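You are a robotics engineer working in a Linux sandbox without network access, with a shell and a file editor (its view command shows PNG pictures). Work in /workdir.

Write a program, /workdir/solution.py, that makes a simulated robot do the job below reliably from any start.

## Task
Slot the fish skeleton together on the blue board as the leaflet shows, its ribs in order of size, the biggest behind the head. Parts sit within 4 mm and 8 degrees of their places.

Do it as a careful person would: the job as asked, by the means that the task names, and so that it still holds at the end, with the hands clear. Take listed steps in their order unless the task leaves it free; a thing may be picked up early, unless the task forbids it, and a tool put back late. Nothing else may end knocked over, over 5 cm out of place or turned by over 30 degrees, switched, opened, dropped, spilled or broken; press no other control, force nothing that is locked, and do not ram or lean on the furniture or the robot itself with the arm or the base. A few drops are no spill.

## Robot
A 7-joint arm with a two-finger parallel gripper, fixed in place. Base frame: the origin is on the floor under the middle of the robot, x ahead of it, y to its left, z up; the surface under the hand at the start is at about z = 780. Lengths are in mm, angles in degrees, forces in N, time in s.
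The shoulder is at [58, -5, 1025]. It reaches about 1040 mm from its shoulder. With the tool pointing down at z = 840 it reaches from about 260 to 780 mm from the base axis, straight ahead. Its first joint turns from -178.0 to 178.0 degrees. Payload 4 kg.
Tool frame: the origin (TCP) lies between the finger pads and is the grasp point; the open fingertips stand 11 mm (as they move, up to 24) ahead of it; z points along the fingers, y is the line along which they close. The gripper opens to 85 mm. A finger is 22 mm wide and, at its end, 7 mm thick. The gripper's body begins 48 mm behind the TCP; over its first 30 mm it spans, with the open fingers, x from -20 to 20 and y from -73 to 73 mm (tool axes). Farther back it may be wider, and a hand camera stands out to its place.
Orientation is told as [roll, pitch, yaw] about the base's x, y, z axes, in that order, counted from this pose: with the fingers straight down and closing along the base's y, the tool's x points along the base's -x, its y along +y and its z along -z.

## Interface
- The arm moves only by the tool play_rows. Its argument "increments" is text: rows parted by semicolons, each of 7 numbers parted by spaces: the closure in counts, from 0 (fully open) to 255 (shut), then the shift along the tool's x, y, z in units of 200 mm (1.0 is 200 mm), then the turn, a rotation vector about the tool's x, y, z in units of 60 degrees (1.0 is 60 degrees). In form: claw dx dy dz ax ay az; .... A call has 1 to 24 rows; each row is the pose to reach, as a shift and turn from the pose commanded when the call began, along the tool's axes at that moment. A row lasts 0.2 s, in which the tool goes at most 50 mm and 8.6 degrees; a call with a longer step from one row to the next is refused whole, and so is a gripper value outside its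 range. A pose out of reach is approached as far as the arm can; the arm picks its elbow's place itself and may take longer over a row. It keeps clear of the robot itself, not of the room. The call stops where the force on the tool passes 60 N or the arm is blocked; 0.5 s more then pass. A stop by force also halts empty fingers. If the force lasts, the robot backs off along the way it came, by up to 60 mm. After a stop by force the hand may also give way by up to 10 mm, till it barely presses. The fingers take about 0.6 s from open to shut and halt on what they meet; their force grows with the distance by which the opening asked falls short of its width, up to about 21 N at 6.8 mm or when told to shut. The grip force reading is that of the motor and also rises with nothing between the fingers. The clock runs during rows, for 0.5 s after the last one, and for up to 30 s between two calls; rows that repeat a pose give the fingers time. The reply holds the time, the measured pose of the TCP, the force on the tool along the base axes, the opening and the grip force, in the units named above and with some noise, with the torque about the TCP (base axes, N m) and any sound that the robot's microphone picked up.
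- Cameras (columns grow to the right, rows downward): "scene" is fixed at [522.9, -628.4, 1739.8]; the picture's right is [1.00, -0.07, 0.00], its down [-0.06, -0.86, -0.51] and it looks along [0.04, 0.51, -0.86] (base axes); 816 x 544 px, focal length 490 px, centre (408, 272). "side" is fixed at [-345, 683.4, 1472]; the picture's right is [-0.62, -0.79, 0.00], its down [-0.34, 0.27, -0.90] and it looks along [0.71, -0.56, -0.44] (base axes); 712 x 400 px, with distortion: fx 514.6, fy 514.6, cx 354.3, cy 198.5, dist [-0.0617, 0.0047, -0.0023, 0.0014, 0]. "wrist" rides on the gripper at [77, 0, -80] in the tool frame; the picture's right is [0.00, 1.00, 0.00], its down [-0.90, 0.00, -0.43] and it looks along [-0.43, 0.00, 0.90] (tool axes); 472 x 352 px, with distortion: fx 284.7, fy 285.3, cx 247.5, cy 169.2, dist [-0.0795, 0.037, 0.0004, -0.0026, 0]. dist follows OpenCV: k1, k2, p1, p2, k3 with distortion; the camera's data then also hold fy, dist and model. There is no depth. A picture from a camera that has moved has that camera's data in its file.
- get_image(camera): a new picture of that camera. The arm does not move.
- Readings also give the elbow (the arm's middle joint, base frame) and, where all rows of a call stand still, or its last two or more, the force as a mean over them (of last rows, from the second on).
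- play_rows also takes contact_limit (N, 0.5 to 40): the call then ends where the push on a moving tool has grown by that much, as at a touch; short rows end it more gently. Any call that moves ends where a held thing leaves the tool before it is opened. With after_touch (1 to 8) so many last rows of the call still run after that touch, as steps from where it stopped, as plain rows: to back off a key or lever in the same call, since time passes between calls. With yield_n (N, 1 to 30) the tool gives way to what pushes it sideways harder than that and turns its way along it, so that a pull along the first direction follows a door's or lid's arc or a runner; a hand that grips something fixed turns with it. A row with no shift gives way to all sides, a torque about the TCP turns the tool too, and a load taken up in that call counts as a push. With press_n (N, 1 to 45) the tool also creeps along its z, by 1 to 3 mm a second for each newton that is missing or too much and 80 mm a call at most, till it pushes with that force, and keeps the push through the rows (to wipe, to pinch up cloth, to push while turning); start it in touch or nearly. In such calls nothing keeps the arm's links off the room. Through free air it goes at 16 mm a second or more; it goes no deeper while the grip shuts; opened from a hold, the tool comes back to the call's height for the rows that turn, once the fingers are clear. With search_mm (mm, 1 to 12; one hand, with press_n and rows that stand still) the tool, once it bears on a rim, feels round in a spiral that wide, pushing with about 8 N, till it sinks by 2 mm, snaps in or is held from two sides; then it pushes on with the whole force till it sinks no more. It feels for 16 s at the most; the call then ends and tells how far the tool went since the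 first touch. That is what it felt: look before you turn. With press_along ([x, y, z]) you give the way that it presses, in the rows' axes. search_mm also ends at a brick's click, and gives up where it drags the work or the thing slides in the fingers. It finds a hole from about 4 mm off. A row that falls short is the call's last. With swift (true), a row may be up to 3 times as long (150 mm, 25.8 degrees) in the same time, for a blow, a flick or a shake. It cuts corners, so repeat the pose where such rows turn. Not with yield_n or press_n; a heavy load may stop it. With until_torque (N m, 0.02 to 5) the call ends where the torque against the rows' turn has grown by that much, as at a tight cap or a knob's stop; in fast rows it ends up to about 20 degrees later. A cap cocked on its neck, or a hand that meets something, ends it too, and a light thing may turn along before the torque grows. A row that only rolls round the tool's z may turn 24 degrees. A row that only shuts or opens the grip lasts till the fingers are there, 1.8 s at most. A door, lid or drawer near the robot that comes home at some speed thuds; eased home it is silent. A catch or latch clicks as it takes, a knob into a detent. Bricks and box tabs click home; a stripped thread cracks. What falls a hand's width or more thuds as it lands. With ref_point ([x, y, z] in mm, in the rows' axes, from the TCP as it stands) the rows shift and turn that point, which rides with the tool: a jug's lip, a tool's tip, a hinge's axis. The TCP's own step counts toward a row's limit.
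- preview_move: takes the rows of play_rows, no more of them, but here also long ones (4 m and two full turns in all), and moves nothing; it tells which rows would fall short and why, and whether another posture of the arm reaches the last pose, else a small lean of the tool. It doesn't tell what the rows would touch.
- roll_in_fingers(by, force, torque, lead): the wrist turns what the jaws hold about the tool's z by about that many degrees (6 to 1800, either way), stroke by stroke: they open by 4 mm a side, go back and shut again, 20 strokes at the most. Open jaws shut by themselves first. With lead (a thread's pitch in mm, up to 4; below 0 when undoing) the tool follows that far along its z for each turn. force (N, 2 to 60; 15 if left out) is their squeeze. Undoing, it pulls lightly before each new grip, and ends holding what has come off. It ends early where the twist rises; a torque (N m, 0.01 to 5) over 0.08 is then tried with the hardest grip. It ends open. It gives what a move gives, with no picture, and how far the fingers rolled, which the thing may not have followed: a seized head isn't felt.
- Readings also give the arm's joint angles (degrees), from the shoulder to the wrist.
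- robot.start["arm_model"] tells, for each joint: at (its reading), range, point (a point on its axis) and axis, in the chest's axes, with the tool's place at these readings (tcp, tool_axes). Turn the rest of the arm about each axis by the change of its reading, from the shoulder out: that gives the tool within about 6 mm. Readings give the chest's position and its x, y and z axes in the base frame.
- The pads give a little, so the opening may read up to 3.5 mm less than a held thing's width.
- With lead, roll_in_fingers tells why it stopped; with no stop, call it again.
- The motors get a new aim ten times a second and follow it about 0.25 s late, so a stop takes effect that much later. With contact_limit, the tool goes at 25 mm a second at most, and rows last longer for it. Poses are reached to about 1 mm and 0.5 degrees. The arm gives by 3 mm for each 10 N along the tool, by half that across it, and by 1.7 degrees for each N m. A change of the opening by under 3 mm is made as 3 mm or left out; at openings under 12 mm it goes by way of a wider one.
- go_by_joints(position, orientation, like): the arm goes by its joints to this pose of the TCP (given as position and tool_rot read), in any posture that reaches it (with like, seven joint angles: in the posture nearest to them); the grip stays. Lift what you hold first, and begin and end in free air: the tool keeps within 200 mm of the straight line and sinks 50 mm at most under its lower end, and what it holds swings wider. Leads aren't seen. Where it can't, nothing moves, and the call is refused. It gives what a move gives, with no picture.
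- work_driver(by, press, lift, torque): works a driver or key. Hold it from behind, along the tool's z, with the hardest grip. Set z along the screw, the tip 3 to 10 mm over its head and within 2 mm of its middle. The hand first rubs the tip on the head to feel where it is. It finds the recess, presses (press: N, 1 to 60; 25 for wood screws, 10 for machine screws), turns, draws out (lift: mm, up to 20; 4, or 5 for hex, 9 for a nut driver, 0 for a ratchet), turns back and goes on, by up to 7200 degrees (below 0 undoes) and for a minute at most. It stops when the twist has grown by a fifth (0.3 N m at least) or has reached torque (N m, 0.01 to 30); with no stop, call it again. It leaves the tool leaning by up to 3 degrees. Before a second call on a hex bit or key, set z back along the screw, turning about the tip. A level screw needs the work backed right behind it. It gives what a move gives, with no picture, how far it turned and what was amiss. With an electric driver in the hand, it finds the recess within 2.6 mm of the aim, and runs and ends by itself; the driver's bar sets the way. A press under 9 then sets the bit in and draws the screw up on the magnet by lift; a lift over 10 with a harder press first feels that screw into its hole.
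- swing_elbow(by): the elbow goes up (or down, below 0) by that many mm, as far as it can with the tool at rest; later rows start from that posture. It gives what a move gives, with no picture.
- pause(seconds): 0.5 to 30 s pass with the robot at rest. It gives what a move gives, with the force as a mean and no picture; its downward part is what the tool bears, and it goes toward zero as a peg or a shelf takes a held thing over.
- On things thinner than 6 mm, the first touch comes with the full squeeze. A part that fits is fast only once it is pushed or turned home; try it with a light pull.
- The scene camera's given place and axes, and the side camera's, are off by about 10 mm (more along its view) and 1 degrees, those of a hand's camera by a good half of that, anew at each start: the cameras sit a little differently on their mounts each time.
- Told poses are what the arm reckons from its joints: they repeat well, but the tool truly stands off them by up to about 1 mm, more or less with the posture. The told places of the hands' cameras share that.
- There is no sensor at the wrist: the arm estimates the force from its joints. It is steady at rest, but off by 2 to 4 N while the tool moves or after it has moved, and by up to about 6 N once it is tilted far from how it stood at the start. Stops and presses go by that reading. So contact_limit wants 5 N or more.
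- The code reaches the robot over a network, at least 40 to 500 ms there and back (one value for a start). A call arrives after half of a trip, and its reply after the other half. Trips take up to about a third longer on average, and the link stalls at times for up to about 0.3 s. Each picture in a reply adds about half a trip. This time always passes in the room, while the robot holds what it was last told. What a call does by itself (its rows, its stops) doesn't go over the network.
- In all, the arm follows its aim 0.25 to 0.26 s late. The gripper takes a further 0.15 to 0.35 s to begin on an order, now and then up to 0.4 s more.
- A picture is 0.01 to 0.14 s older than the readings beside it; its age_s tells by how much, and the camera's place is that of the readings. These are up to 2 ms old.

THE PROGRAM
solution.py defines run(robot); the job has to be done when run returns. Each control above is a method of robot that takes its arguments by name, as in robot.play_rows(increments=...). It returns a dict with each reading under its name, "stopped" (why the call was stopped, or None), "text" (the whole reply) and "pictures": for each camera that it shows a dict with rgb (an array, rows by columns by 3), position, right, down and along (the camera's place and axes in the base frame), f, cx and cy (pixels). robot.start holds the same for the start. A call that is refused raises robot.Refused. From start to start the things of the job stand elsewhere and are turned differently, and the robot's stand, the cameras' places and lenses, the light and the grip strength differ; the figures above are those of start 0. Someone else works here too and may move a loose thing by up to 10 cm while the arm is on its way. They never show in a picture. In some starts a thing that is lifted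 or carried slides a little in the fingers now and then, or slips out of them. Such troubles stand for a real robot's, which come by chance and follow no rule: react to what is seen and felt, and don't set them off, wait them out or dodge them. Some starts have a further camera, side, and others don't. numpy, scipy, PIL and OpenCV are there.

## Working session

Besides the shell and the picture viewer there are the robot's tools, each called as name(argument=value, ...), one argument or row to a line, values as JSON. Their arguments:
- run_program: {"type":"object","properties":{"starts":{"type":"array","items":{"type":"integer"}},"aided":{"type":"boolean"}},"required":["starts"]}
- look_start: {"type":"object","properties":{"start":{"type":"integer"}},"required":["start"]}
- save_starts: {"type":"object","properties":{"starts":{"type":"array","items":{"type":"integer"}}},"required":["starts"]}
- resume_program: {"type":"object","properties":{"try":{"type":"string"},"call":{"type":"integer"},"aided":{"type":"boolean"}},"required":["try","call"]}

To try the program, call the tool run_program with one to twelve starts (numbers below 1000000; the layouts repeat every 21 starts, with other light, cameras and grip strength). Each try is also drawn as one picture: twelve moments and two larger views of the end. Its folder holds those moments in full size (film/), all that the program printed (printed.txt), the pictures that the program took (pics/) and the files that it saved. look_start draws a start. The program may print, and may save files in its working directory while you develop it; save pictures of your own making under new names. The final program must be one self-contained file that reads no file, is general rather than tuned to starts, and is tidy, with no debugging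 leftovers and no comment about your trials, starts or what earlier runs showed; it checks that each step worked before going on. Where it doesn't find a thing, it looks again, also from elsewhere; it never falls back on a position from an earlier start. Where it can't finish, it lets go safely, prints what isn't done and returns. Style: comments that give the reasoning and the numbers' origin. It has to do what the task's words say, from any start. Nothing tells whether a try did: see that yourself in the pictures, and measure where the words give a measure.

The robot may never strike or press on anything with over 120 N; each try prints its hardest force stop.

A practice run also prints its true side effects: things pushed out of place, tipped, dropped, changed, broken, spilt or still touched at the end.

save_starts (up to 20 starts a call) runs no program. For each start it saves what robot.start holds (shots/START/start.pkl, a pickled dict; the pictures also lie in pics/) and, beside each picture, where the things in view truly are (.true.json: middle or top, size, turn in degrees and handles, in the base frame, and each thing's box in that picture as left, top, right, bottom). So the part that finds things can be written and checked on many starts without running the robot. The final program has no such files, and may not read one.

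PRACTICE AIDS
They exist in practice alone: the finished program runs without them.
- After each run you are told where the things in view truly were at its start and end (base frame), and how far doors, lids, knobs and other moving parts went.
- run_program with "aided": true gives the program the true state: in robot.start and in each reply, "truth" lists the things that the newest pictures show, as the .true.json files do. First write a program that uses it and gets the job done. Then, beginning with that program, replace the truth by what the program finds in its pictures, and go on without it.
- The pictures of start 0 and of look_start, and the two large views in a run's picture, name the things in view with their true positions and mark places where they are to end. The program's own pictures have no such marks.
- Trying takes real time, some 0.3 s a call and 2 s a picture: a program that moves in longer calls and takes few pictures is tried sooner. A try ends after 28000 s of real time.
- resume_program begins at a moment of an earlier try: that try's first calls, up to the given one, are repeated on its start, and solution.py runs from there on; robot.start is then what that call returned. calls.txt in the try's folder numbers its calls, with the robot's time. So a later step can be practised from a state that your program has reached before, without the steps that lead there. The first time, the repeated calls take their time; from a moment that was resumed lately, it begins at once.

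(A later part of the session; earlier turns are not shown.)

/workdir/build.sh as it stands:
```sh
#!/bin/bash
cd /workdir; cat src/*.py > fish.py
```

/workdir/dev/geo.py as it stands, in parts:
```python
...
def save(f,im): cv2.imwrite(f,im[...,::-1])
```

```bash
cd /workdir; cat src/60_job.py
```

```text
# ---------------------------------------------------------------- the job

class Job:
    def __init__(self, robot):
        self.robot, self.arm = robot, Arm(robot)
        self.scene = Scene(robot, self.arm)
        self.grip = None        # by which the held part was taken
        self.failures = 0       # of steps since then
        self.mishap = None      # where the last step failed, until things there have been looked at
        self.patience = 40      # failed steps that may still be put up with; a fall costs about three
        self.random = np.random.default_rng(0)

    def glance(self, base, doubt):
        """Looks from where the hand is; tells whether the base seems to be where it was."""
        view = self.scene.snap()
        # A hand that leans far doesn't have the base in sight.
        return view.camera[2, 2] > -0.55 or self.scene.follow(base, view, doubt)

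    def come_over(self, base, tool, opening=None):
        """Travels to above a pose, which is given on the base, and makes sure of the base from there."""
        scene, old = self.scene, base.place
        scene.go(base.place @ tool, opening, stay_up=True)
        if base is not scene.table and not self.glance(base, 10):
            scene.find_again(base)
            if length((inverse(old) @ base.place)[:3, 3]) > 10 or abs(wrap(yaw_of(old) - yaw_of(base.place))) > 3:
                raise Moved
            scene.go(base.place @ tool, opening, stay_up=True)
        goal = base.place @ tool
        self.arm.move(self.arm.within_reach(not_below(goal, self.arm.aim[2, 3])))
        if not self.arm.feel(self.arm.within_reach(goal), 8, 8):
            raise Trouble("the hand met something on its way down")

    def pick(self, part, planner, grip, across, opening):
        arm, scene, base, seat = self.arm, self.scene, part.base, part.seat
        on_base = seat @ turned_about(grip.pivot if across else UP, (across, 0, 0)) @ grip.tool
        self.come_over(base, on_base @ pose((0, 0, -BACK)), opening)
        tool = base.place @ on_base
        if not grip.on_bed:
            reached = arm.feel(tool, 8, 8)
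        else:
            # The part is too thin to trust its height to a picture: feel for what it lies on.
            normal = part.place[:3, 1] * np.sign(part.place[2, 1])
            forward = (tip_at(grip.width) - tip_at(opening)) * tool[:3, 2]
            reached = arm.feel(pose(forward + 4 * normal) @ tool, 5, 8)
            touched = reached and not arm.feel(pose(forward - 4 * normal) @ tool, 1, 6)
            bed = (arm.tool[:3, 3] - tool[:3, 3] - forward) @ normal + 0.6 if touched else -2
            note("bed", reached, touched, bed)
            if reached:
                tool = pose(bed * normal) @ tool
                arm.move(tool)
        if not reached:
            raise Trouble("the fingers met something beside the %s" % part.name)
        arm.grip(0)
        note("gripped", arm.width, grip.width, arm.reply["wrist_force"])
        # The pads give by up to 3.5 mm, and a part that is taken aslant holds them apart.
        if not arm.holding or abs(arm.width - grip.width) > 4.5:
            arm.grip(opening)
            raise Trouble("the fingers didn't get the %s" % part.name)
        if grip.by_faces:
            # The pads square and centre the part; within its own plane it stays as it stood.
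            error = inverse(tool) @ arm.tool
            held = grip.tool @ pose(error[:3, 3] * [1, 0, 1], turn_of(error) * [0, 1, 0])
        else:
            held = inverse(part.place) @ arm.tool
            held = held @ pose((0, (inverse(held) @ grip.tool)[1, 3], 0))
        straight = scene.righting(part) @ arm.aim
        out = raised(pose(planner.swung(grip, across, tool)[:3, 3] - tool[:3, 3]) @ straight, SLOT_DEPTH)
        part.put(None, inverse(held))
        scene.held, self.grip, self.failures = part, grip, 0
        arm.move(*map(arm.within_reach, (straight, out, raised(out, 12))), step=6)
        # A hold reads over 20 N. With a slack grip the part has stayed behind, and fingers that
        # shut on just its tip would flick it away.
        if arm.reply["gripper_force"] < 5:
            self.let_go(base, seat)
            raise Trouble("the %s didn't come up with the hand" % part.name)

    def insert(self, part, base, seat, depth):
        """Lowers the held part into a seat, which it enters `depth` mm above."""
        arm, scene, by_faces = self.arm, self.scene, self.grip.by_faces

        def goal(height, aside=0.0):
            return raised(base.place @ seat @ pose((0, aside, 0)) @ inverse(part.seat), height)

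        def short():
            """How far the part would be over its seat if it hadn't slid in the fingers."""
            return arm.tool[2, 3] - goal(0)[2, 3]

        def sink(aside=0.0):
            arm.feel(goal(depth - 6, aside), 2.5 if by_faces else 1.2, 6)
            note("entered", aside, short(), arm.reply["wrist_force"], bool(arm.reply["stopped"]))
            if short() < depth - 3:
                arm.feel(goal(-2, aside), 4 if by_faces else 2, 8)
                note("pushed", short(), arm.reply["wrist_force"], bool(arm.reply["stopped"]))

        def press(force, **options):
            down = (-arm.aim[2, :3]).tolist()
            arm.play([arm.aim] * (3 if options else 6), press_n=force, press_along=down, **options)
            note("searched" if options else "pressed", short(), arm.reply["wrist_force"])

        self.come_over(base, inverse(base.place) @ goal(depth + 18))
        self.glance(base, 4)
        arm.move(goal(depth + 15))
        sink()
        # Up to 8 mm short, it is home and has slid in the fingers. Beyond, it may as well be on the rim.
        if depth == SLOT_DEPTH and short() > 8:
            # A touch beside the slot tells where its foot is.
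            over = short() + SLOT_DEPTH + 3
            arm.move(goal(over), goal(over, 8), step=8)
            if arm.feel(goal(depth - 6, 8), 2.5 if by_faces else 1.2, 6):
                raise Trouble("the %s's foot isn't where it should be" % part.name)
            note("gauged", short() - depth)
            part.seat = inverse(arm.tool) @ raised(arm.tool @ part.seat, depth - short())
            # The slot leaves 0.3 mm a side, less than the arm is good for, so it is tried to and fro.
            for aside in (0, 0.7, -0.7, 1.4, -1.4, 0.3, -0.3, 2.1, -2.1):
                arm.move(raised(arm.aim, 3), goal(depth + 3, aside), step=8)
                sink(aside)
                if short() < depth - 3:
                    break
        for _ in range(2):
            if (by_faces and short() > 8) or (part.plate is SPINE and short() > 3):
                before = short()
                press(7, search_mm=4)
                if short() > before - 2:
                    break
        if by_faces and short() > 1:
            press(10)
        # Held by its faces, a rib or the backbone may be home and have slid by nearly the grip's depth.
        # This far down it can't fall, and a look will tell the rest. Held by its edges, it turns instead.
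        if short() > (8 if depth == SLOT_DEPTH else 30 if by_faces else 12):
            arm.move(arm.within_reach(raised(arm.aim, depth + 10)), step=10)
            raise Trouble("the %s didn't go home" % part.name)
        self.let_go(base, seat)
        scene.inspect(base, [part])
        if part in scene.lost:
            raise Trouble("the %s isn't seen in its seat" % part.name)

    def let_go(self, base, seat):
        self.arm.grip(Planner.release(self.grip))
        self.scene.held.put(base, seat)
        self.scene.held = None
        self.arm.move(self.arm.within_reach(self.arm.aim @ pose((0, 0, -BACK))), step=12)

    def lay_down(self, part, planner):
        """Puts the held part on free table."""
        tool = planner.free_spot(self.grip, inverse(part.seat))
        note("lay down", tool[:3, 3], tool[:3, 2])
        self.come_over(self.scene.table, raised(tool, 25))
        self.arm.feel(raised(tool, -15), 2, 6)
        self.let_go(None, self.arm.tool @ part.seat)

    def drag(self, part, tool, shift):
        """Slides the part along under the shut fingertips."""
        arm = self.arm
        self.come_over(self.scene.table, tool @ pose((0, 0, -BACK)), 0)
        arm.feel(raised(tool, 6), 5, 6)
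        arm.feel(raised(tool, -10), 1.5, 6)
        note("on it", arm.tool[:3, 3] - tool[:3, 3], arm.reply["wrist_force"])
        start = arm.aim  #dev
        count = int(length(shift) / 4) + 1
        for first in range(0, count, 24):
            left = shift * (1 - first / count)
            rows = [pose(left * k / (count - first)) @ arm.aim for k in range(1, min(count - first, 24) + 1)]
            arm.play(rows, press_n=6, press_along=(-arm.aim[2, :3]).tolist())
        note("dragged", arm.tool[:3, 3] - start[:3, 3], arm.reply["wrist_force"])
        part.put(None, pose(shift) @ part.place)
        arm.move(raised(arm.aim, 5), raised(arm.aim, 5) @ pose((0, 0, -BACK)), step=12)
        self.scene.review(part.middle)

    def take(self, part, due, random):
        """Picks the part up, or else drags it into the open; tells whether either could be done."""
        scene = self.scene
        if part.base is scene.strip:
            scene.find_again(scene.strip)
        planner = Planner(scene, part, due, random)
        plan = planner.pick()
        if plan is not None:
            self.pick(part, planner, *plan)
        elif part.base is scene.table:
            plan = planner.drag()
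            if plan is not None:
                self.drag(part, *plan)
        return plan is not None

    def deliver(self, due, random):
        """Brings the held part to its seat; failing that to a spare slot, and at last to the table."""
        part = self.scene.held
        planner = Planner(self.scene, part, due and self.failures < 2, random)
        target = planner.target(self.grip, inverse(part.seat)) if self.failures < self.grip.tries else None
        if target is None:
            self.lay_down(part, planner)
        else:
            self.insert(part, *target[1:])

    def advance(self, part, random):
        """Makes one move towards seating the part; tells whether there was any to make."""
        scene = self.scene
        if scene.held is not None:
            self.deliver(scene.held is part and scene.is_due(part), random)
            return True
        if not scene.is_due(part):
            return False
        if part in scene.lost:
            scene.seek()
            return part not in scene.lost
        # Where it can't be taken, other fallen parts may be in the way.
        others = sorted((p for p in scene.table.parts if p is not part), key=lambda p: length(p.middle - part.middle))
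        return any(self.take(each, each is part, random) for each in [part] + others)

    def look_over(self):
        """Checks the parts on the board, with the hand empty so that it hides none."""
        scene = self.scene
        if scene.held is not None:
            self.lay_down(scene.held, Planner(scene, scene.held, False))
        scene.inspect(scene.board, filter(scene.is_placed, scene.parts))

    def persist(self, limit, step):
        """Repeats a step, which is told its number, while it fails or answers that there is more to do."""
        scene = self.scene
        for number in range(limit):
            try:
                self.recover()
                if not step(number):
                    return
            except Moved:
                pass
            except Trouble as trouble:
                note("TROUBLE", trouble)
                self.mishap, self.failures = self.arm.tool[:3, 3], self.failures + 1
                if isinstance(trouble, Slipped):
                    fallen = self.arm.tool @ scene.held.seat
                    scene.held.put(None, raised(fallen, BASE_Z - apply(fallen, scene.held.plate.middle)[2]))
                    scene.held, self.arm.holding = None, False
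                self.patience -= 1
                if self.patience < 0:
                    raise

    def recover(self):
        """Backs off after a step that failed and, with the hand empty, looks at all around again."""
        arm, scene = self.arm, self.scene
        if self.mishap is None:
            return
        try:
            if scene.held is None:
                arm.move(arm.aim @ pose((0, 0, -BACK)), step=12)
            scene.rise()
        except Slipped:
            raise
        except Trouble:
            arm.take_posture()
        if scene.held is None:
            arm.grip(FULLY_OPEN)
            scene.review(self.mishap)
        self.mishap = None

    def explore(self):
        """Finds everything; starts afresh where that fails, as when a thing is moved meanwhile."""
        for attempts_left in (2, 1, 0):
            try:
                self.scene = Scene(self.robot, self.arm)
                self.arm.take_posture()
                return self.scene.explore()
            except Trouble as trouble:
                note("TROUBLE", trouble)
                if not attempts_left:
                    raise

    def assemble(self):
        """Places the parts in the leaflet's order, then looks them over and sees to what is amiss."""
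        scene = self.scene
        for attempt in range(4):
            for part in scene.parts:
                note("PART", part.name)
                # Two moves seat a part that stands ready; one that has fallen takes about four a try.
                self.persist(36, lambda move: self.advance(part, self.random if attempt or move > 1 else None))
            self.persist(3, lambda _: self.look_over())
            if all(map(scene.is_placed, scene.parts)):
                break

    def withdraw(self):
        """Lays down what may still be held and takes the open hand clear."""
        arm, scene = self.arm, self.scene
        if scene.held is not None:
            try:
                self.lay_down(scene.held, Planner(scene, scene.held, False))
            except Trouble as trouble:
                print("Setting the %s down right here: %s." % (scene.held.name, trouble))
                arm.holding = False
                arm.feel(raised(arm.aim, TABLE_Z - arm.aim[2, 3]), 4, 6)
                self.let_go(None, arm.tool @ scene.held.seat)
        scene.rise(80)
        arm.grip(FULLY_OPEN)

    def run(self):
        try:
            self.explore()
            self.assemble()
        except Trouble as trouble:
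            print("Stopped: %s." % trouble)
        try:
            self.withdraw()
        except Trouble as trouble:
            print("The hand isn't clear: %s." % trouble)
        missing = [part.name for part in self.scene.parts if not self.scene.is_placed(part)]
        note("NOT DONE", missing)
        print("Not in place: %s." % ", ".join(missing) if missing else "The skeleton is complete.")


def note(*items):
    pass


def run(robot):
    Job(robot).run()
```

```bash
cd /workdir; ls runs/033_start300/pics | grep png | tr '\n' ' ' | cut -c1-3000; sed -n 120,140p runs/033_start300/calls.txt | tr '\n' ';'; sed -n 230,260p runs/033_start300/calls.txt | tr '\n' ';'; wc -l src/55_scene.py
```

```text
000_scene.png 000_side.png 000_wrist.png 005_wrist.png 008_wrist.png 011_wrist.png 014_wrist.png 016_wrist.png 019_wrist.png 021_wrist.png 024_wrist.png 028_wrist.png 030_wrist.png 034_wrist.png 037_wrist.png 039_wrist.png 042_wrist.png 045_wrist.png 047_wrist.png 050_wrist.png 053_wrist.png 062_wrist.png 066_wrist.png 074_wrist.png 077_wrist.png 079_wrist.png 088_wrist.png 091_wrist.png 100_wrist.png 103_wrist.png 113_wrist.png 117_wrist.png 132_wrist.png 134_wrist.png 143_wrist.png 146_wrist.png 154_wrist.png 156_wrist.png 159_wrist.png 166_wrist.png 170_wrist.png 180_wrist.png 182_wrist.png 184_wrist.png 187_wrist.png 192_wrist.png 194_wrist.png 197_wrist.png 199_wrist.png 202_wrist.png 204_wrist.png 207_wrist.png 209_wrist.png 211_wrist.png 216_wrist.png 218_wrist.png 220_wrist.png 222_wrist.png 224_wrist.png 229_wrist.png 231_wrist.png 233_wrist.png 235_wrist.png 238_wrist.png 241_wrist.png 243_wrist.png 245_wrist.png 248_wrist.png 251_wrist.png 255_wrist.png 258_wrist.png 260_wrist.png 262_wrist.png 265_wrist.png 274_wrist.png 277_wrist.png 287_wrist.png 289_wrist.png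 296_wrist.png 300_wrist.png 307_wrist.png 309_wrist.png 317_wrist.png 320_wrist.png 327_wrist.png 329_wrist.png 337_wrist.png 340_wrist.png 347_wrist.png 349_wrist.png 357_wrist.png 360_wrist.png 367_wrist.png 369_wrist.png 377_wrist.png 380_wrist.png 387_wrist.png 389_wrist.png 397_wrist.png 400_wrist.png 407_wrist.png 409_wrist.png 417_wrist.png 420_wrist.png 427_wrist.png 429_wrist.png 437_wrist.png 440_wrist.png 447_wrist.png 449_wrist.png 456_wrist.png 459_wrist.png 467_wrist.png 469_wrist.png 471_wrist.png 
120 270.0 s play_rows;121 271.5 s play_rows;122 273.0 s play_rows;123 276.3 s play_rows;124 276.6 s get_image;125 280.8 s play_rows;126 281.0 s get_image;127 286.7 s play_rows;128 286.9 s get_image;129 288.3 s play_rows;130 292.6 s play_rows;131 294.7 s play_rows;132 296.3 s play_rows;133 298.6 s play_rows;134 301.6 s play_rows;135 301.9 s get_image;136 303.2 s play_rows;137 306.4 s play_rows;138 306.6 s get_image;139 307.9 s play_rows;140 310.5 s play_rows;230 565.4 s play_rows;231 567.1 s play_rows;232 567.4 s get_image;233 568.7 s play_rows;234 571.7 s play_rows;235 571.9 s get_image;236 573.2 s play_rows;237 575.8 s play_rows;238 577.9 s play_rows;239 597.0 s play_rows;240 599.4 s play_rows;241 600.9 s play_rows;242 606.5 s play_rows;243 607.8 s play_rows;244 608.0 s get_image;245 614.5 s play_rows;246 614.7 s get_image;247 616.2 s play_rows;248 617.6 s play_rows;249 619.8 s play_rows;250 621.4 s play_rows;251 623.7 s play_rows;252 626.9 s play_rows;253 627.1 s get_image;254 628.5 s play_rows;255 631.0 s play_rows;256 631.2 s get_image;257 632.6 s play_rows;258 635.1 s play_rows;259 639.9 s play_rows;260 641.4 s play_rows;401 src/55_scene.py
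```

```bash
cd /workdir; cat src/55_scene.py
```

```text
# ---------------------------------------------------------------- what is where

GOOD_FIT = 0.5      # true poses fit with 0.63 and more, false ones with 0.36 and less


class Scene:
    """Knows where the bases and the parts are, and looks with the wrist camera to keep it so."""

    def __init__(self, robot, arm):
        self.robot, self.arm = robot, arm
        self.mount, self.held = np.eye(4), None
        self.white = colour_cast(robot.start["pictures"]["wrist"]["rgb"])   # the hand starts high over the table
        self.board, self.table = Base("board", BOARD), Base("table", None)
        self.strip, self.blocks = new_strip(), [new_block(5), new_block(4)]
        self.bases = [self.board, self.strip, *self.blocks]
        self.parts = [part for base in self.bases for part in base.parts]

    @property
    def lost(self):
        return [part for part in self.parts if part.base is None and part is not self.held]

    def standing_parts(self, but=None):
        return [part for part in self.parts if part.base is not None and part is not but]

    def bodies(self, but=()):
        return [(thing.plate, thing.place) for thing in self.bases + self.standing_parts() if thing not in but]

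    def final_seats(self, part):
        """Where the leaflet puts the part on the board, and how deep it slides in there."""
        spine = flat(z=FORK_Z - SLOT_DEPTH - NOTCH_Z)
        if part.plate is SPINE:
            return [spine], PROP.high[1] - FORK_Z + 24      # its belly hangs 24 mm under the notches' tops
        if part.plate in RIBS:
            half = part.plate.high[1] / 2
            seats, depth = [spine @ flat(RIB_X[RIBS.index(part.plate)], 0, SPINE_Z - half, 90)], half + BAR
        else:
            slots, yaw = (BOARD_SLOTS[:2], 90) if part.plate is PROP else (BOARD_SLOTS[2:], 0)
            seats, depth = [standing(x, y, yaw) for x, y, _ in slots], SLOT_DEPTH
        return [seat @ flat(yaw=flip) for seat in seats for flip in (0, 180)], depth

    def is_placed(self, part):
        return part.base is self.board and any(np.allclose(part.seat, seat) for seat in self.final_seats(part)[0])

    def is_due(self, part):
        """Whether the part is still to be placed, and what is to bear it is in place."""
        bearer = PROP if part.plate is SPINE else SPINE if part.plate in RIBS else None
        return not self.is_placed(part) and all(self.is_placed(p) for p in self.parts if p.plate is bearer)

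    # Moving over the things and taking pictures

    def top(self):
        """The height of the highest part; before they are known, that of the tallest rib in its block."""
        return max([BASE_Z - SLOT_DEPTH + RIBS[0].high[1]]
                   + [apply(part.place, part.plate.border)[:, 2].max() for part in self.standing_parts()])

    def lowest(self, tools, opening=0):
        """The lowest height that the hand, or what it holds, has in any of the poses."""
        points = [plate.border for plate, _ in hand_bodies(None, opening)]
        if self.held is not None:
            points.append(apply(self.held.seat, self.held.plate.border))
        return min(apply(tool, np.vstack(points))[:, 2].min() for tool in tools)

    def rise(self, margin=20):
        """Goes straight up till the hand and what it holds are over all things."""
        arm = self.arm
        arm.move(raised(arm.aim, max(self.top() + margin - self.lowest([arm.aim], arm.width), 0)))

    def go(self, goal, opening=None, stay_up=False):
        """Rises till all is 20 mm below, crosses over and comes down to the goal."""
        arm = self.arm
        if arm.is_flipped():
            # A move by the joints sinks by up to 50 mm and swings what is held.
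            self.rise(90 if self.held is None else 170)
            arm.take_posture()
        height = floor = self.top() + 20
        for _ in range(3):
            ends = [not_below(end, height) for end in (arm.aim, goal)]
            height += max(floor - self.lowest([arm.within_reach(ends[0])] + arm.rows_to(*ends, 80)), 0)
        ends = [not_below(end, height) for end in (arm.aim, goal)]
        arm.move(*ends, *([] if stay_up else [goal]), opening=opening)
        arm.raise_elbow()

    def snap(self):
        view = View(self.robot.get_image(camera="wrist")["pictures"]["wrist"], self.mount, self.white)
        view.hand = hand_bodies(self.arm.tool, self.arm.width)[:4]
        if self.held is not None:
            view.hand.append((self.held.plate, self.arm.tool @ self.held.seat))
        return view

    def viewpoint(self, target, distance, turn=0.0, lean=0.0, slant=0.0):
        """A pose over all things that looks at the target.

        The hand is turned from the arm's direction, leans along that, and slants the camera's way.
        """
        arm = self.arm
        heading = arm.azimuth(target) + turn
        leaning = arm.outward_lean(target, lean) + apply(flat(yaw=heading), (0, slant, 0))
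        for further in range(0, 500, 10):
            tool = arm.looking_at(target, distance + further, heading, leaning)
            if self.lowest([tool], arm.width) > self.top() + 6:
                break
        return tool

    def look(self, *where, **how):
        self.go(self.viewpoint(*where, **how))
        return self.snap()

    def look_around(self, target, distance):
        """Pictures of the target from above and from four sides that differ as much as the arm allows."""
        tools = [self.viewpoint(target, distance, turn, lean, slant) for turn in range(-140, 141, 35)
                 for lean, slant in ((0, 0), (0, 18), (25, 0), (55, 0))]
        # From lower than 43 degrees, the things hide too much of each other.
        tools = [tool for tool in tools if (tool @ CAMERA)[2, 2] < -0.68 and self.arm.strain(tool) < 150]
        if not tools:
            return []
        lines = np.array([(tool @ CAMERA)[:3, 2] for tool in tools])
        chosen, views = [lines[:, 2].argmin()], []
        for _ in range(4):
            chosen.append((lines @ lines[chosen].T).max(1).argmin())
        for k in np.unique(chosen):
            self.go(tools[k])
            views.append(self.snap())
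        return views

    def facing(self, base):
        """The hand's turn at which the base's length runs across the picture."""
        return wrap(2 * (yaw_of(base.place) + 90 - self.arm.azimuth(base.place[:3, 3]))) / 2

    def whole_view(self, base, turn=0.0):
        """A picture of all of the base, slanting so that the faces of its parts show."""
        distance, lean = (400, 48) if base is self.strip else (350, 0) if base is self.board else (280, 0)
        return self.look(base.place[:3, 3] + [0, 0, 30], distance, self.facing(base) + turn, lean)

    # The bases

    def track(self, base, view, doubt, place, others, axes=(0, 1, 5), bare=False):
        """The base's pose in a view, given one that is good to `doubt` mm, and how well it fits."""
        bodies = base.bodies(place)
        # Props and seaweeds lean in the board's slots, and from close by that would mislead.
        loose = [PROP, WEED, SPINE, *RIBS] if bare else [PROP, WEED] if base is self.board else []
        hiding = others + [body for body in bodies if body[0] in loose]
        bodies = [body for body in bodies if body[0] not in loose]
        reach = 1.5 + doubt * view.focal[0] / max(view.camera[2, 3] - BASE_Z, 100)
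        doubts = [doubt if axis < 3 else np.degrees(doubt / base.plate.high[0]) / 2 for axis in axes]
        motion, quality = fit([view], bodies, hiding, place, axes, doubts, reach)
        if doubt > 10 and quality < 0.8:        # from so far off, the first fit may stop short
            return self.track(base, view, 3, motion @ place, others, axes, bare)
        return motion @ place, quality

    def follow(self, base, view, doubt=10, bare=False):
        """Corrects the base's pose from a view; tells whether it lies about where it lay."""
        # Looking along the board or the strip, the camera doesn't see how far along them it is.
        lengthwise = base not in self.blocks and abs(base.place[:3, 0] @ view.camera[:3, 0]) < 0.5
        place, quality = self.track(base, view, doubt, base.place, self.bodies([base, *base.parts]),
                                    (1, 5) if lengthwise else (0, 1, 5), bare)
        note("follow", base.name, (inverse(base.place) @ place)[:2, 3], wrap(yaw_of(place) - yaw_of(base.place)), quality)
        if quality >= GOOD_FIT:
            base.place = place
        return quality >= GOOD_FIT

    def find_again(self, base):
        """Looks at the base, and for it from further up and from either side if it has been moved."""
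        old, views = base.place, []
        for side in (None, 0, 20, -20):
            if side is not None:
                views.append(self.look(apply(flat(yaw=side), old[:3, 3]), 500, lean=20))
                rough = min(rough_places(views, base, 3), key=lambda m: length(m[:2, 3] - old[:2, 3]), default=old)
                if length(rough[:2, 3] - old[:2, 3]) > 180:
                    continue
                base.place = rough @ flat(yaw=180 * (abs(wrap(yaw_of(rough) - yaw_of(old))) > 90))
            view = self.whole_view(base)
            # Its parts may have fallen out, so its own edges are tried as well.
            if self.follow(base, view, 20) or self.follow(base, view, 20, bare=True):
                return view
            base.place = old
        raise Trouble("the %s isn't to be seen" % base.name)

    def survey(self):
        """Sweeps the table until all four bases have been seen; returns the blocks' rough places."""
        views = []
        for azimuth in (0, 36, -36, -72, 72, 108, -108):
            views.append(self.look(self.arm.ahead(azimuth, 580, BASE_Z), 500, lean=20))
            if len(views) >= 3:
                boards = rough_places(views, self.board, 1)
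                strips = rough_places(views, self.strip, 1)
                blocks = rough_places(views, self.blocks[0], 2)
                if len(boards + strips + blocks) == 4:
                    self.board.place, self.strip.place = boards[0], strips[0]
                    self.table.plate = table_plate(views)
                    return blocks
        raise Trouble("the board, the strip and two blocks weren't all found")

    def calibrate(self):
        facing = self.facing(self.board)
        views = [self.look(apply(self.board.place, (x, 0, 0)), distance, facing + turn, lean)
                 for x, distance, turn, lean in ((-140, 260, -120, 0), (140, 260, -120, 0), (140, 250, 0, 0),
                                                 (0, 340, 0, 22), (-140, 250, 0, 0), (-140, 260, 120, 0),
                                                 (140, 260, 120, 0))]
        mount, place, quality = calibrate(views, self.board.place)
        note("calibrated", mount[:3, 3], turn_of(mount), place[:3, 3], yaw_of(place), quality)
        if quality < 0.6:
            raise Trouble("the board's edges didn't fit in all views")
        self.mount, self.board.place = mount, place

    def identify(self, candidates, place, view):
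        """Which of the candidates lies at a rough place, and which way round."""
        tries = [(*self.track(base, view, 22, place @ flat(yaw=flip), []), base)
                 for base in candidates for flip in (0, 180)]
        note("identify", [(t[2].name, round(t[1], 2)) for t in tries])
        place, quality, base = max(tries, key=lambda t: t[1])
        if quality < 0.55:      # the wrong block, or the wrong way round, fits with up to 0.53
            raise Trouble("the %s didn't fit where it was seen" % base.name)
        base.place = place
        return base

    def read_ribs(self, places):
        """Tells the blocks apart and finds which rib stands in which slot."""
        left, costs, seats = list(self.blocks), [], []
        for place in places:
            view = self.look(place[:3, 3] + [0, 0, 30], 300, lean=12)
            block = self.identify(left, place, view)
            left.remove(block)
            row = apply(block.place, (0, -32, 50))
            views = [view] + [self.look(row, 270, self.facing(block) + turn) for turn in (-45, 45)]
            place, quality = self.track(block, views[-1], 2, block.place, [])
            note("block again", quality)
            if quality < 0.4:
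                raise Trouble("the %s was moved while its ribs were measured" % block.name)
            block.place = place
            costs.append(rib_costs(views, block))
            seats += [(block, seat) for seat in block.slots[:-1]]
        costs = np.vstack(costs)
        note('rib margins', np.sort(costs, 1)[:, 1])
        for size, slot in zip(*linear_sum_assignment(costs.T)):
            self.parts.append(Part("rib %d" % (size + 1), RIBS[size], *seats[slot]))

    def explore(self):
        """Finds everything, and puts the parts into the leaflet's order."""
        places = self.survey()
        self.calibrate()
        self.identify([self.strip], self.strip.place, self.whole_view(self.strip))
        self.read_ribs(places)
        # The board is the same both ways round; take the way in which the backbone lies ready.
        if abs(wrap(yaw_of(self.board.place) - yaw_of(self.strip.place))) > 90:
            self.board.place = self.board.place @ flat(yaw=180)
        self.parts.sort(key=lambda part: ([PROP, WEED, SPINE, *RIBS].index(part.plate),
                                          apply(inverse(self.board.place), part.middle)[0]))

    # The parts

    def refine(self, part, place, views, reach, doubt=(3, 3, 3, 4, 4, 4)):
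        """The part's pose near the given one as the views' edges have it, and how well it fits."""
        motion, quality = fit(views, [(part.plate, place)], self.bodies([part]), place @ pose(part.plate.middle),
                              (0, 2, 1, 3, 4, 5), doubt, reach)
        return motion @ place, quality

    def is_seen(self, part, views):
        """Whether the views show the part where it is thought to be."""
        place, quality = self.refine(part, part.place, views, 2, (1.5, 1, 1, 2, 2, 1.5))
        away, turned = offset(part.plate, place, part.place)
        note("seen", part.name, away, turned, quality)
        return quality >= GOOD_FIT and away < 2.5 and turned < 4

    def inspect(self, base, parts):
        """Looks at the base from several sides till the parts are seen in it; any that isn't is lost."""
        # From the tail's side first, where the newest rib stands in front.
        side = np.sign(wrap(yaw_of(base.place) - self.arm.azimuth(base.place[:3, 3]) - self.facing(base)))
        parts, views = list(parts), []
        for turn in (0, 25, -25) if base is self.strip else (45, -45, 80):
            view = self.whole_view(base, side * turn)
            views = views + [view] if self.follow(base, view) else [self.find_again(base)]
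            parts = [part for part in parts if not self.is_seen(part, views)]
            if not parts:
                break
        for part in parts:
            part.put(None, part.place)

    def review(self, spot):
        """Makes sure again of everything near a spot at which something has gone wrong."""
        def is_near(thing):
            return length(apply(thing.place, thing.plate.border)[:, :2] - spot[:2]).min() < 160

        def check(base):
            if base.parts:
                self.inspect(base, base.parts)
            else:
                self.find_again(base)

        for part in list(filter(is_near, self.table.parts)):
            part.put(None, part.place)
        for base in filter(is_near, self.bases):
            try:
                check(base)
            except Trouble:
                # A fallen part may cover half of a base's edges, which is allowed for once it is found.
                views = [self.whole_view(base, turn) for turn in (25, -25)]
                for part in [part for part in base.parts if not self.is_seen(part, views)]:
                    part.put(None, part.place)
                self.seek()
                check(base)
        self.seek()

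    def floor(self, points):
        """The height of the table or of the base under each point."""
        over = [base.plate.inside(apply(inverse(base.place), points)) for base in self.bases]
        return np.where(np.any(over, 0), BASE_Z, TABLE_Z)

    def lying(self, plate, place):
        """The pose in which a part would lie flat right under the given one."""
        middle = apply(place, plate.middle)
        return raised(levelled(plate, place), self.floor([middle])[0] + PLY / 2 - middle[2])

    def at_rest(self, part, place, quality):
        """A pose from pictures, made to lie on what is under it; None if nothing bears it.

        Pictures give heights to about 1.5 mm.
        """
        lying, border = self.lying(part.plate, place), apply(place, part.plate.border)
        if offset(part.plate, place, lying)[0] < 2.5 and np.ptp(border[:, 2]) < PLY + 4:
            return lying
        # The leaflet stands 740 mm from the shoulder or more, and its pictures fit with up to 0.7.
        far = length(border[:, :2] - self.arm.shoulder[:2]).max() > 740
        if border[:, 2].min() < TABLE_Z - 4 or (far and quality < 0.8):
            return None
        borne = ((border[:, 2] - self.floor(border)).min() < 4
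                 or Obstacles(self.standing_parts(), self.bases).gap([(part.plate, place)], 4) < 4)
        return raised(place, max(TABLE_Z - border[:, 2].min(), 0)) if borne else None

    def settle(self, part, place):
        """Notes a part that has been found: in its seat if it is well within the job's 4 mm and 8 degrees."""
        for seat in self.final_seats(part)[0]:
            away, turned = offset(part.plate, place, self.board.place @ seat)
            if away < 3.2 and turned < 6.5:
                return part.put(self.board, seat)
        # A slot tells the part's turn better than pictures do, and a grip aslant would twist its base.
        base, seat = part.home
        away, turned = offset(part.plate, place, base.place @ seat)
        part.put(*(part.home if away < 6 and turned < 14 else (self.table, place)))

    def righting(self, part):
        """The motion that straightens a part which has been knocked askew in its seat, and so jams there."""
        for seat in self.final_seats(part)[0]:
            motion = self.board.place @ seat @ inverse(part.place)
            shift = apply(motion, part.middle) - part.middle
            if length(shift) < 12 and length(turn_of(motion)) < 15:
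                return raised(motion, max(-shift[2], 0))
        return np.eye(4)

    def seek(self):
        """Looks for the lost parts: where they were last, where they seem to be, then all over the table."""
        last, hints, tried = [(part, part.middle) for part in self.lost], [], []
        ahead = self.arm.azimuth(self.board.place[:3, 3])
        wide = [self.arm.ahead(ahead + aside, 580, TABLE_Z) for aside in range(-70, 71, 35)]
        wide.sort(key=lambda aim: min((length(aim - middle) for _, middle in last), default=0))
        while self.lost and len(tried) < 14:
            close = [aim for aim in [middle for part, middle in last if part.base is None] + hints
                     if all(length(aim - old) > 25 for old in tried)]
            if not close and not wide:
                break
            tried.append(close[0] if close else wide.pop(0))
            hints += self.pick_out(self.look_around(tried[-1], 320 if close else 480), tried[-1], bool(close))

    def fits(self, part, clues, spot):
        """The poses that a part may have at a spot, each with how well it fits."""
        views, places = [each.view for each in clues], likely_places(clues, part.plate, spot, part.place)
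        # Colours give the tilt to about 30 degrees only, and most fallen parts lie flat.
        for place in places + [self.lying(part.plate, m) for m in places[:2] if abs(m[2, 1]) > 0.7]:
            place, quality = self.refine(part, place, views, 3)
            yield self.refine(part, place, views, 3) if 0.3 < quality < 0.8 else (place, quality)

    def pick_out(self, views, aim, close):
        """Settles the lost parts that the views show well; returns spots that need a closer look."""
        for part in self.lost if close and views else ():
            # It may be where it was, too hidden or too thin for its colour to tell.
            place, quality = self.refine(part, part.place, views, 2)
            note("still there", part.name, quality)
            twin = any(p.plate is part.plate and length(p.middle - part.middle) < 20 for p in self.standing_parts())
            resting = self.at_rest(part, place, quality) if quality > 0.75 and not twin else None
            if resting is not None:
                note("FOUND", part.name, apply(place, part.plate.middle), place[:3, 2], place[:3, 1], quality)
                self.settle(part, resting)
        spots = []
        for colour in sorted({part.plate.face for part in self.lost}) if len(views) > 1 else ():
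            clues = [Clues(view, self.bodies(), colour) for view in views]
            for spot in likely_spots(clues, aim, self.table.plate):
                if close and length(spot[:2] - aim[:2]) < 130:
                    tries = [(*fitted, part) for part in self.lost if part.plate.face == colour
                             for fitted in self.fits(part, clues, spot)]
                    for place, quality, part in sorted(tries, key=lambda each: -each[1]):
                        resting = self.at_rest(part, place, quality) if quality >= GOOD_FIT else None
                        note("FOUND" if resting is not None else "not found", part.name, spot, apply(place, part.plate.middle), place[:3, 2], place[:3, 1], quality, [t[1] for t in tries])
                        if resting is not None:
                            self.settle(part, resting)
                            return self.pick_out(views, aim, close)
                        if quality < GOOD_FIT:
                            break
                # Further out there is only the leaflet.
                if length(spot[:2] - self.arm.shoulder[:2]) < 850:
                    spots.append(spot)
        return spots
```

```bash
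cd /workdir; python3 - <<'E'
from PIL import Image, ImageDraw
names=['166','170','180','182','184','187','192','194','197','199','202','204','209','220','235','251','262','265','274','277']
W,H=378,282
im=Image.new('RGB',(W*5,H*4))
for k,n in enumerate(names):
    a=Image.open('runs/033_start300/pics/%s_wrist.png'%n).resize((W,H)); ImageDraw.Draw(a).text((4,4),n,fill=(255,0,255)); im.paste(a,(k%5*W,k//5*H))
im.save('/tmp/m300.png')
E
```

```text
(no output)
```

View /tmp/m300.png

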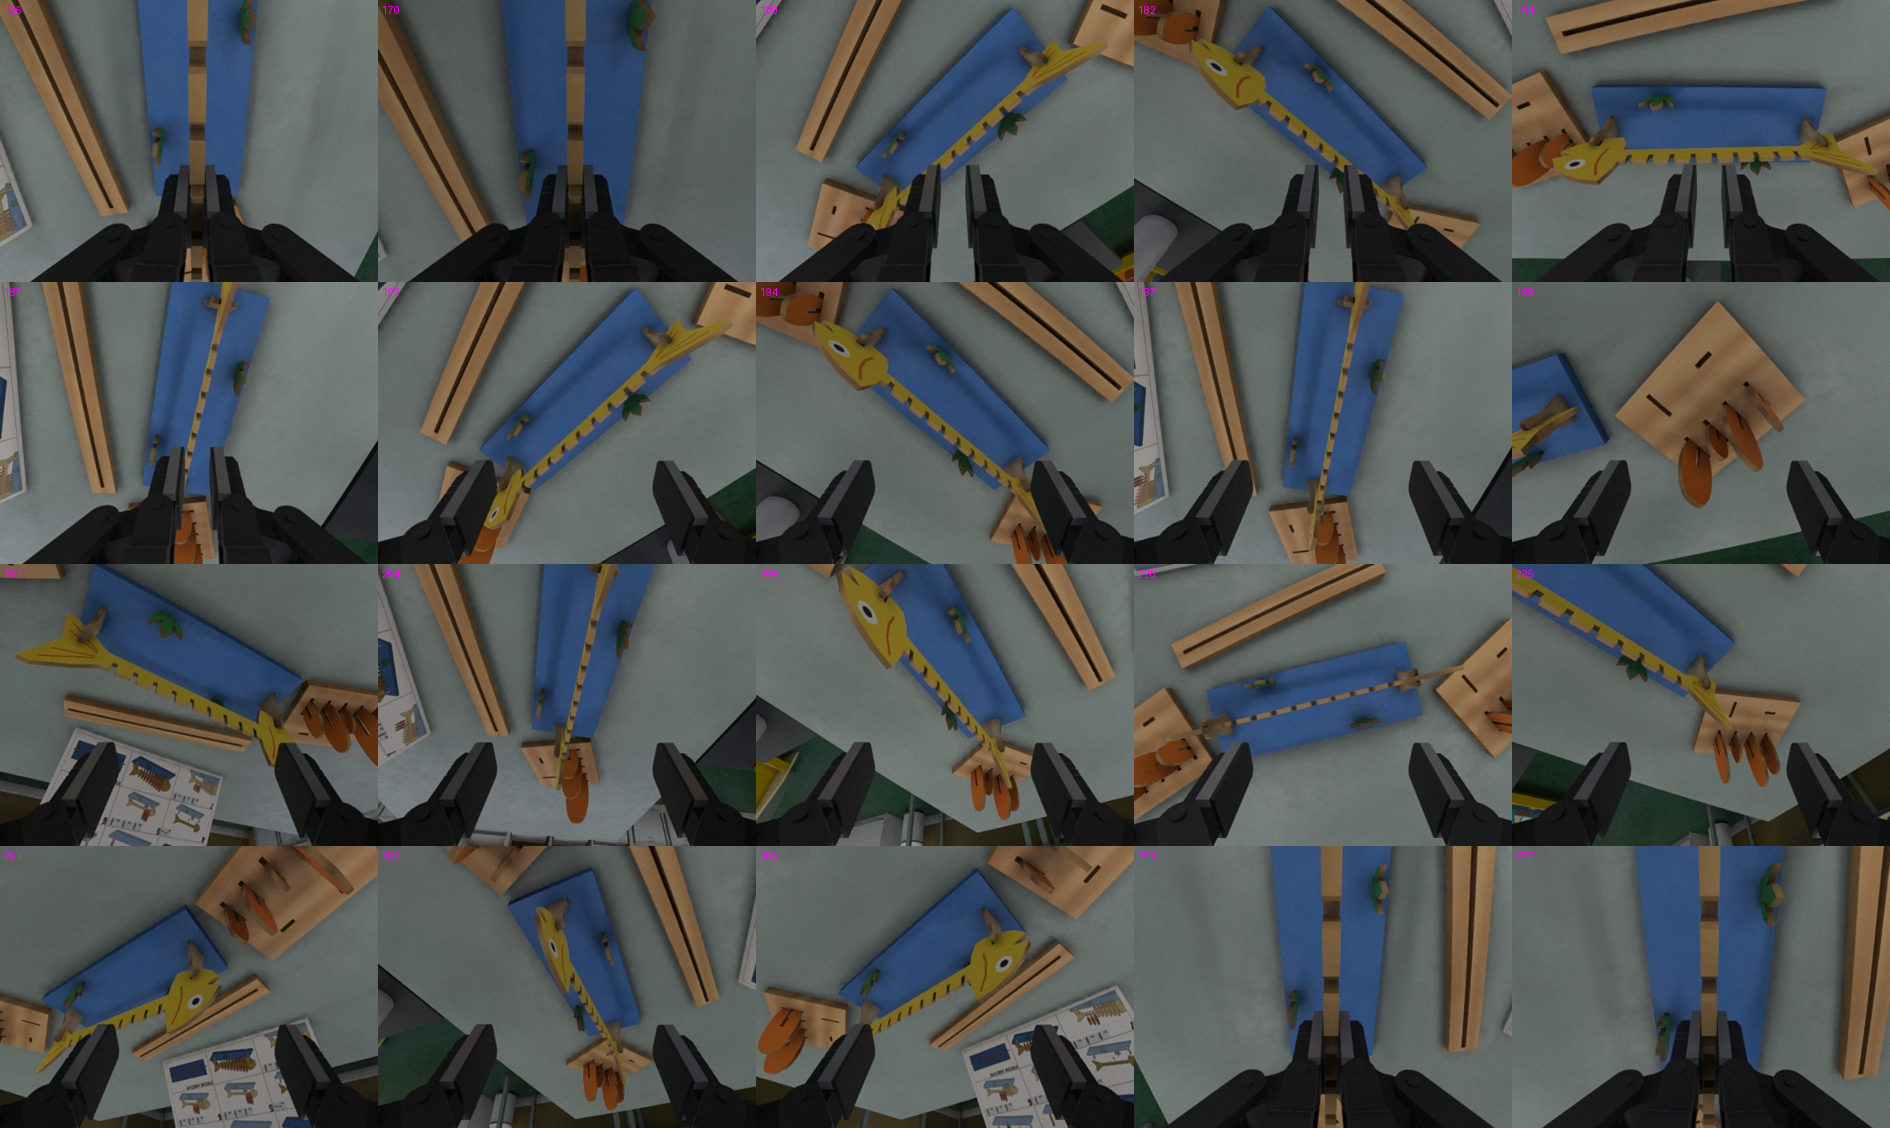

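```bash
cd /workdir; cat dev/inject.json; ./build.sh; cp dev/loader.py solution.py; cat dev/loader.py
```

```text
{}
import sys; sys.path.insert(0,'/workdir/dev')
from wrap import run
```

run_program(
  starts=[300],
)

```text
start 300: the program ran to its end; ended at 879 s after 396 calls; force stops 0; side effects: none; picture: runs/035_start300/film.png
truly, at the start (base frame, mm): fish backbone middle [764.0, -70.0, 838.0], turned -79.0 degrees; fish rib middle [504.0, 287.0, 833.0], turned -70.0 degrees; fish rib middle [518.0, 252.0, 855.0], turned -70.0 degrees; fish rib middle [531.0, 216.0, 819.0], turned -70.0 degrees; fish rib middle [544.0, 180.0, 842.0], turned -70.0 degrees; fish rib middle [557.0, 145.0, 828.0], turned -70.0 degrees; forked prop middle [592.0, 287.0, 829.0], turned -70.0 degrees; plywood seaweed middle [622.0, 207.0, 821.0], turned -70.0 degrees; fish rib middle [471.0, -410.0, 846.0], turned -62.0 degrees; fish rib middle [489.0, -444.0, 823.0], turned -62.0 degrees; fish rib middle [507.0, -477.0, 851.0], turned -62.0 degrees; fish rib middle [525.0, -510.0, 837.0], turned -62.0 degrees; forked prop middle [549.0, -382.0, 829.0], turned -62.0 degrees; plywood seaweed middle [589.0, -456.0, 821.0], turned -62.0 degrees; slotted block middle [526.0, -445.0, 789.0], turned -62.0 degrees; blue display board middle [582.0, -100.0, 789.0], turned -90.0 degrees
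truly, at the end (base frame, mm): fish backbone middle [583.0, -94.0, 879.0], turned -90.0 degrees; fish rib middle [583.0, -127.0, 878.0], turned -90.0 degrees; fish rib middle [583.0, 8.0, 878.0], turned -90.0 degrees; fish rib middle [583.0, -208.0, 878.0], turned -90.0 degrees; fish rib middle [583.0, -73.0, 878.0], turned -90.0 degrees; fish rib middle [583.0, -154.0, 878.0], turned -90.0 degrees; forked prop middle [583.0, 60.0, 829.0], turned -90.0 degrees; plywood seaweed middle [531.0, -173.0, 821.0], turned 90.0 degrees; fish rib middle [583.0, -46.0, 878.0], turned -90.0 degrees; fish rib middle [583.0, -181.0, 878.0], turned -90.0 degrees; fish rib middle [583.0, -19.0, 878.0], turned -90.0 degrees; fish rib middle [583.0, -100.0, 878.0], turned -90.0 degrees; forked prop middle [583.0, -256.0, 829.0], turned -90.0 degrees; plywood seaweed middle [635.0, -24.0, 821.0], turned -90.0 degrees; blue display board middle [583.0, -98.0, 789.0], turned -90.0 degrees; grooved strip middle [765.0, -74.0, 789.0], turned -79.0 degrees
The skeleton is complete.
```

```bash
cd /workdir; cp solution_v4.py solution.py; awk '/PART backbone/,/PART rib 2/' runs/035_start300/notes.txt | cut -c1-220 | head -90
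```

```text
[122 270s] PART backbone
[124 274s] follow strip [-0.31 -0.15] 0.02 1.00
[124 274s] grip backbone faces [ 0. -0. -1.] [1. 0. 0.] 0.00 (3.38, 8.00, board)
[126 280s] follow strip [-0.    0.49] -0.15 0.80
[130 289s] gripped 5.90 6.00 (1.10, -1.30, 0.00)
[133 295s] follow board [ 0.   -0.63] 0.00 0.98
[136 299s] follow board [0.   0.09] -0.01 0.90
[138 304s] entered 0.00 38.53 (0.10, -1.50, -1.50) False
   [139] TEXT ["stopped in row 11: the force on the tool changed by as much as was asked; the commanded pose now lies on the row's line, as far along as the tool got"]
[139 306s] pushed 8.83 (-0.10, -0.90, 1.90) True
   [140] TEXT ['mean force: [0.24, -2.7, 5.34]', 'the tool went since the first touch: [0.3, -0.1, -0.4]']
[140 324s] searched 8.33 (2.20, -1.90, 5.30)
[141 326s] pressed 8.53 (1.40, -1.40, 8.90)
[145 332s] follow board [2.55 1.54] 0.04 0.37
[147 336s] follow board [-1.1  -3.72] 2.23 0.50
[147 336s] follow board [-2.35  1.71] 0.03 0.89
[147 336s] seen backbone 4.38 2.63 0.37
[149 340s] follow board [-0.32 -0.61] 0.03 0.32
[151 343s] follow board [ 1.3  -5.78] 2.19 0.53
[151 343s] seen backbone 9.35 2.78 0.69
[153 348s] follow board [0.   5.34] -2.12 0.88
[153 348s] seen backbone 2.76 0.50 0.42
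[153 348s] TROUBLE the backbone isn't seen in its seat
[158 356s] follow board [-0.33  0.21] -0.11 0.72
[158 356s] seen prop 0.38 0.28 0.18
[158 356s] seen prop 1.70 2.33 0.38
[158 356s] seen seaweed 0.56 0.39 1.00
[158 356s] seen seaweed 0.18 0.28 1.00
[160 361s] follow board [-1.19 -0.24] 0.09 0.74
[160 361s] seen prop 0.96 2.55 0.57
[160 361s] seen prop 0.51 2.32 0.40
[162 367s] follow board [0.   0.11] -0.09 0.97
[162 367s] seen prop 0.14 1.85 0.42
[164 371s] follow block of 4 ribs [-0.01  0.51] 0.05 0.91
[164 371s] seen rib 2 0.31 0.93 0.88
[164 371s] seen rib 3 0.36 1.33 0.92
[164 371s] seen rib 5 0.20 0.37 0.72
[164 371s] seen rib 8 0.36 0.47 0.87
   [167] TEXT ['out of reach, approached as far as the arm can: row 1']
[176 398s] still there prop 0.82
[176 398s] FOUND prop [ 583.66 -258.22  828.29] [ 0.01 -0.03  1.  ] [-0.01  1.    0.03] 0.82
[176 398s] still there backbone 0.33
[176 398s] not found backbone [ 583.06 -274.9   880.68] [582.54 -95.38 876.88] [ 0.01  0.01 -1.  ] [1.   0.   0.01] 0.22 (0.22, 0.09, 0.06, 0.08)
   [187] TEXT ['out of reach, approached as far as the arm can: row 1']
[188 432s] still there backbone 0.37
[188 432s] not found backbone [ 583.32 -130.7   881.61] [ 583.04 -132.8   885.98] [-0.01 -0.06  1.  ] [-1.   -0.   -0.01] 0.27 (0.21, 0.27, 0.18, 0.23)
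[200 468s] still there backbone 0.75
[200 468s] FOUND backbone [583.38 -98.47 887.54] [-0.   -0.05  1.  ] [ 1. -0.  0.] 0.75
[200 468s] grip backbone faces [ 0.  0. -1.] [-1.  0.  0.] 0.00 (4.76, 8.00, board)
[205 480s] gripped 5.90 6.00 (0.10, -2.40, 1.40)
[208 484s] follow board [ 0.   -0.52] 0.04 0.97
[211 489s] follow board [-0.    0.27] 0.05 0.96
[213 493s] entered 0.00 39.13 (-0.20, 0.60, -1.40) False
[214 496s] pushed -1.27 (0.90, -1.20, 1.20) False
[219 506s] follow board [0.9  0.38] -0.20 0.94
[219 506s] seen backbone 1.44 0.68 1.00
[219 506s] PART rib 1
[219 506s] grip rib 1 faces [ 0. -0. -1.] [1. 0. 0.] 0.00 (5.07, 8.00, board)
[221 512s] follow block of 5 ribs [0.52 0.37] -0.07 0.84
[225 518s] gripped 5.90 6.00 (1.30, -1.20, -0.70)
[228 524s] follow board [-0.09 -0.17] 0.20 0.96
[231 528s] follow board [-0.48  0.03] 0.01 0.89
[233 532s] entered 0.00 78.03 (0.20, -1.70, -0.70) False
[234 537s] pushed -0.27 (0.70, -1.90, 2.60) False
[238 543s] follow board [ 0.42 -0.08] -0.21 0.92
[238 543s] seen rib 1 0.18 0.41 1.00
[238 543s] PART rib 2
```

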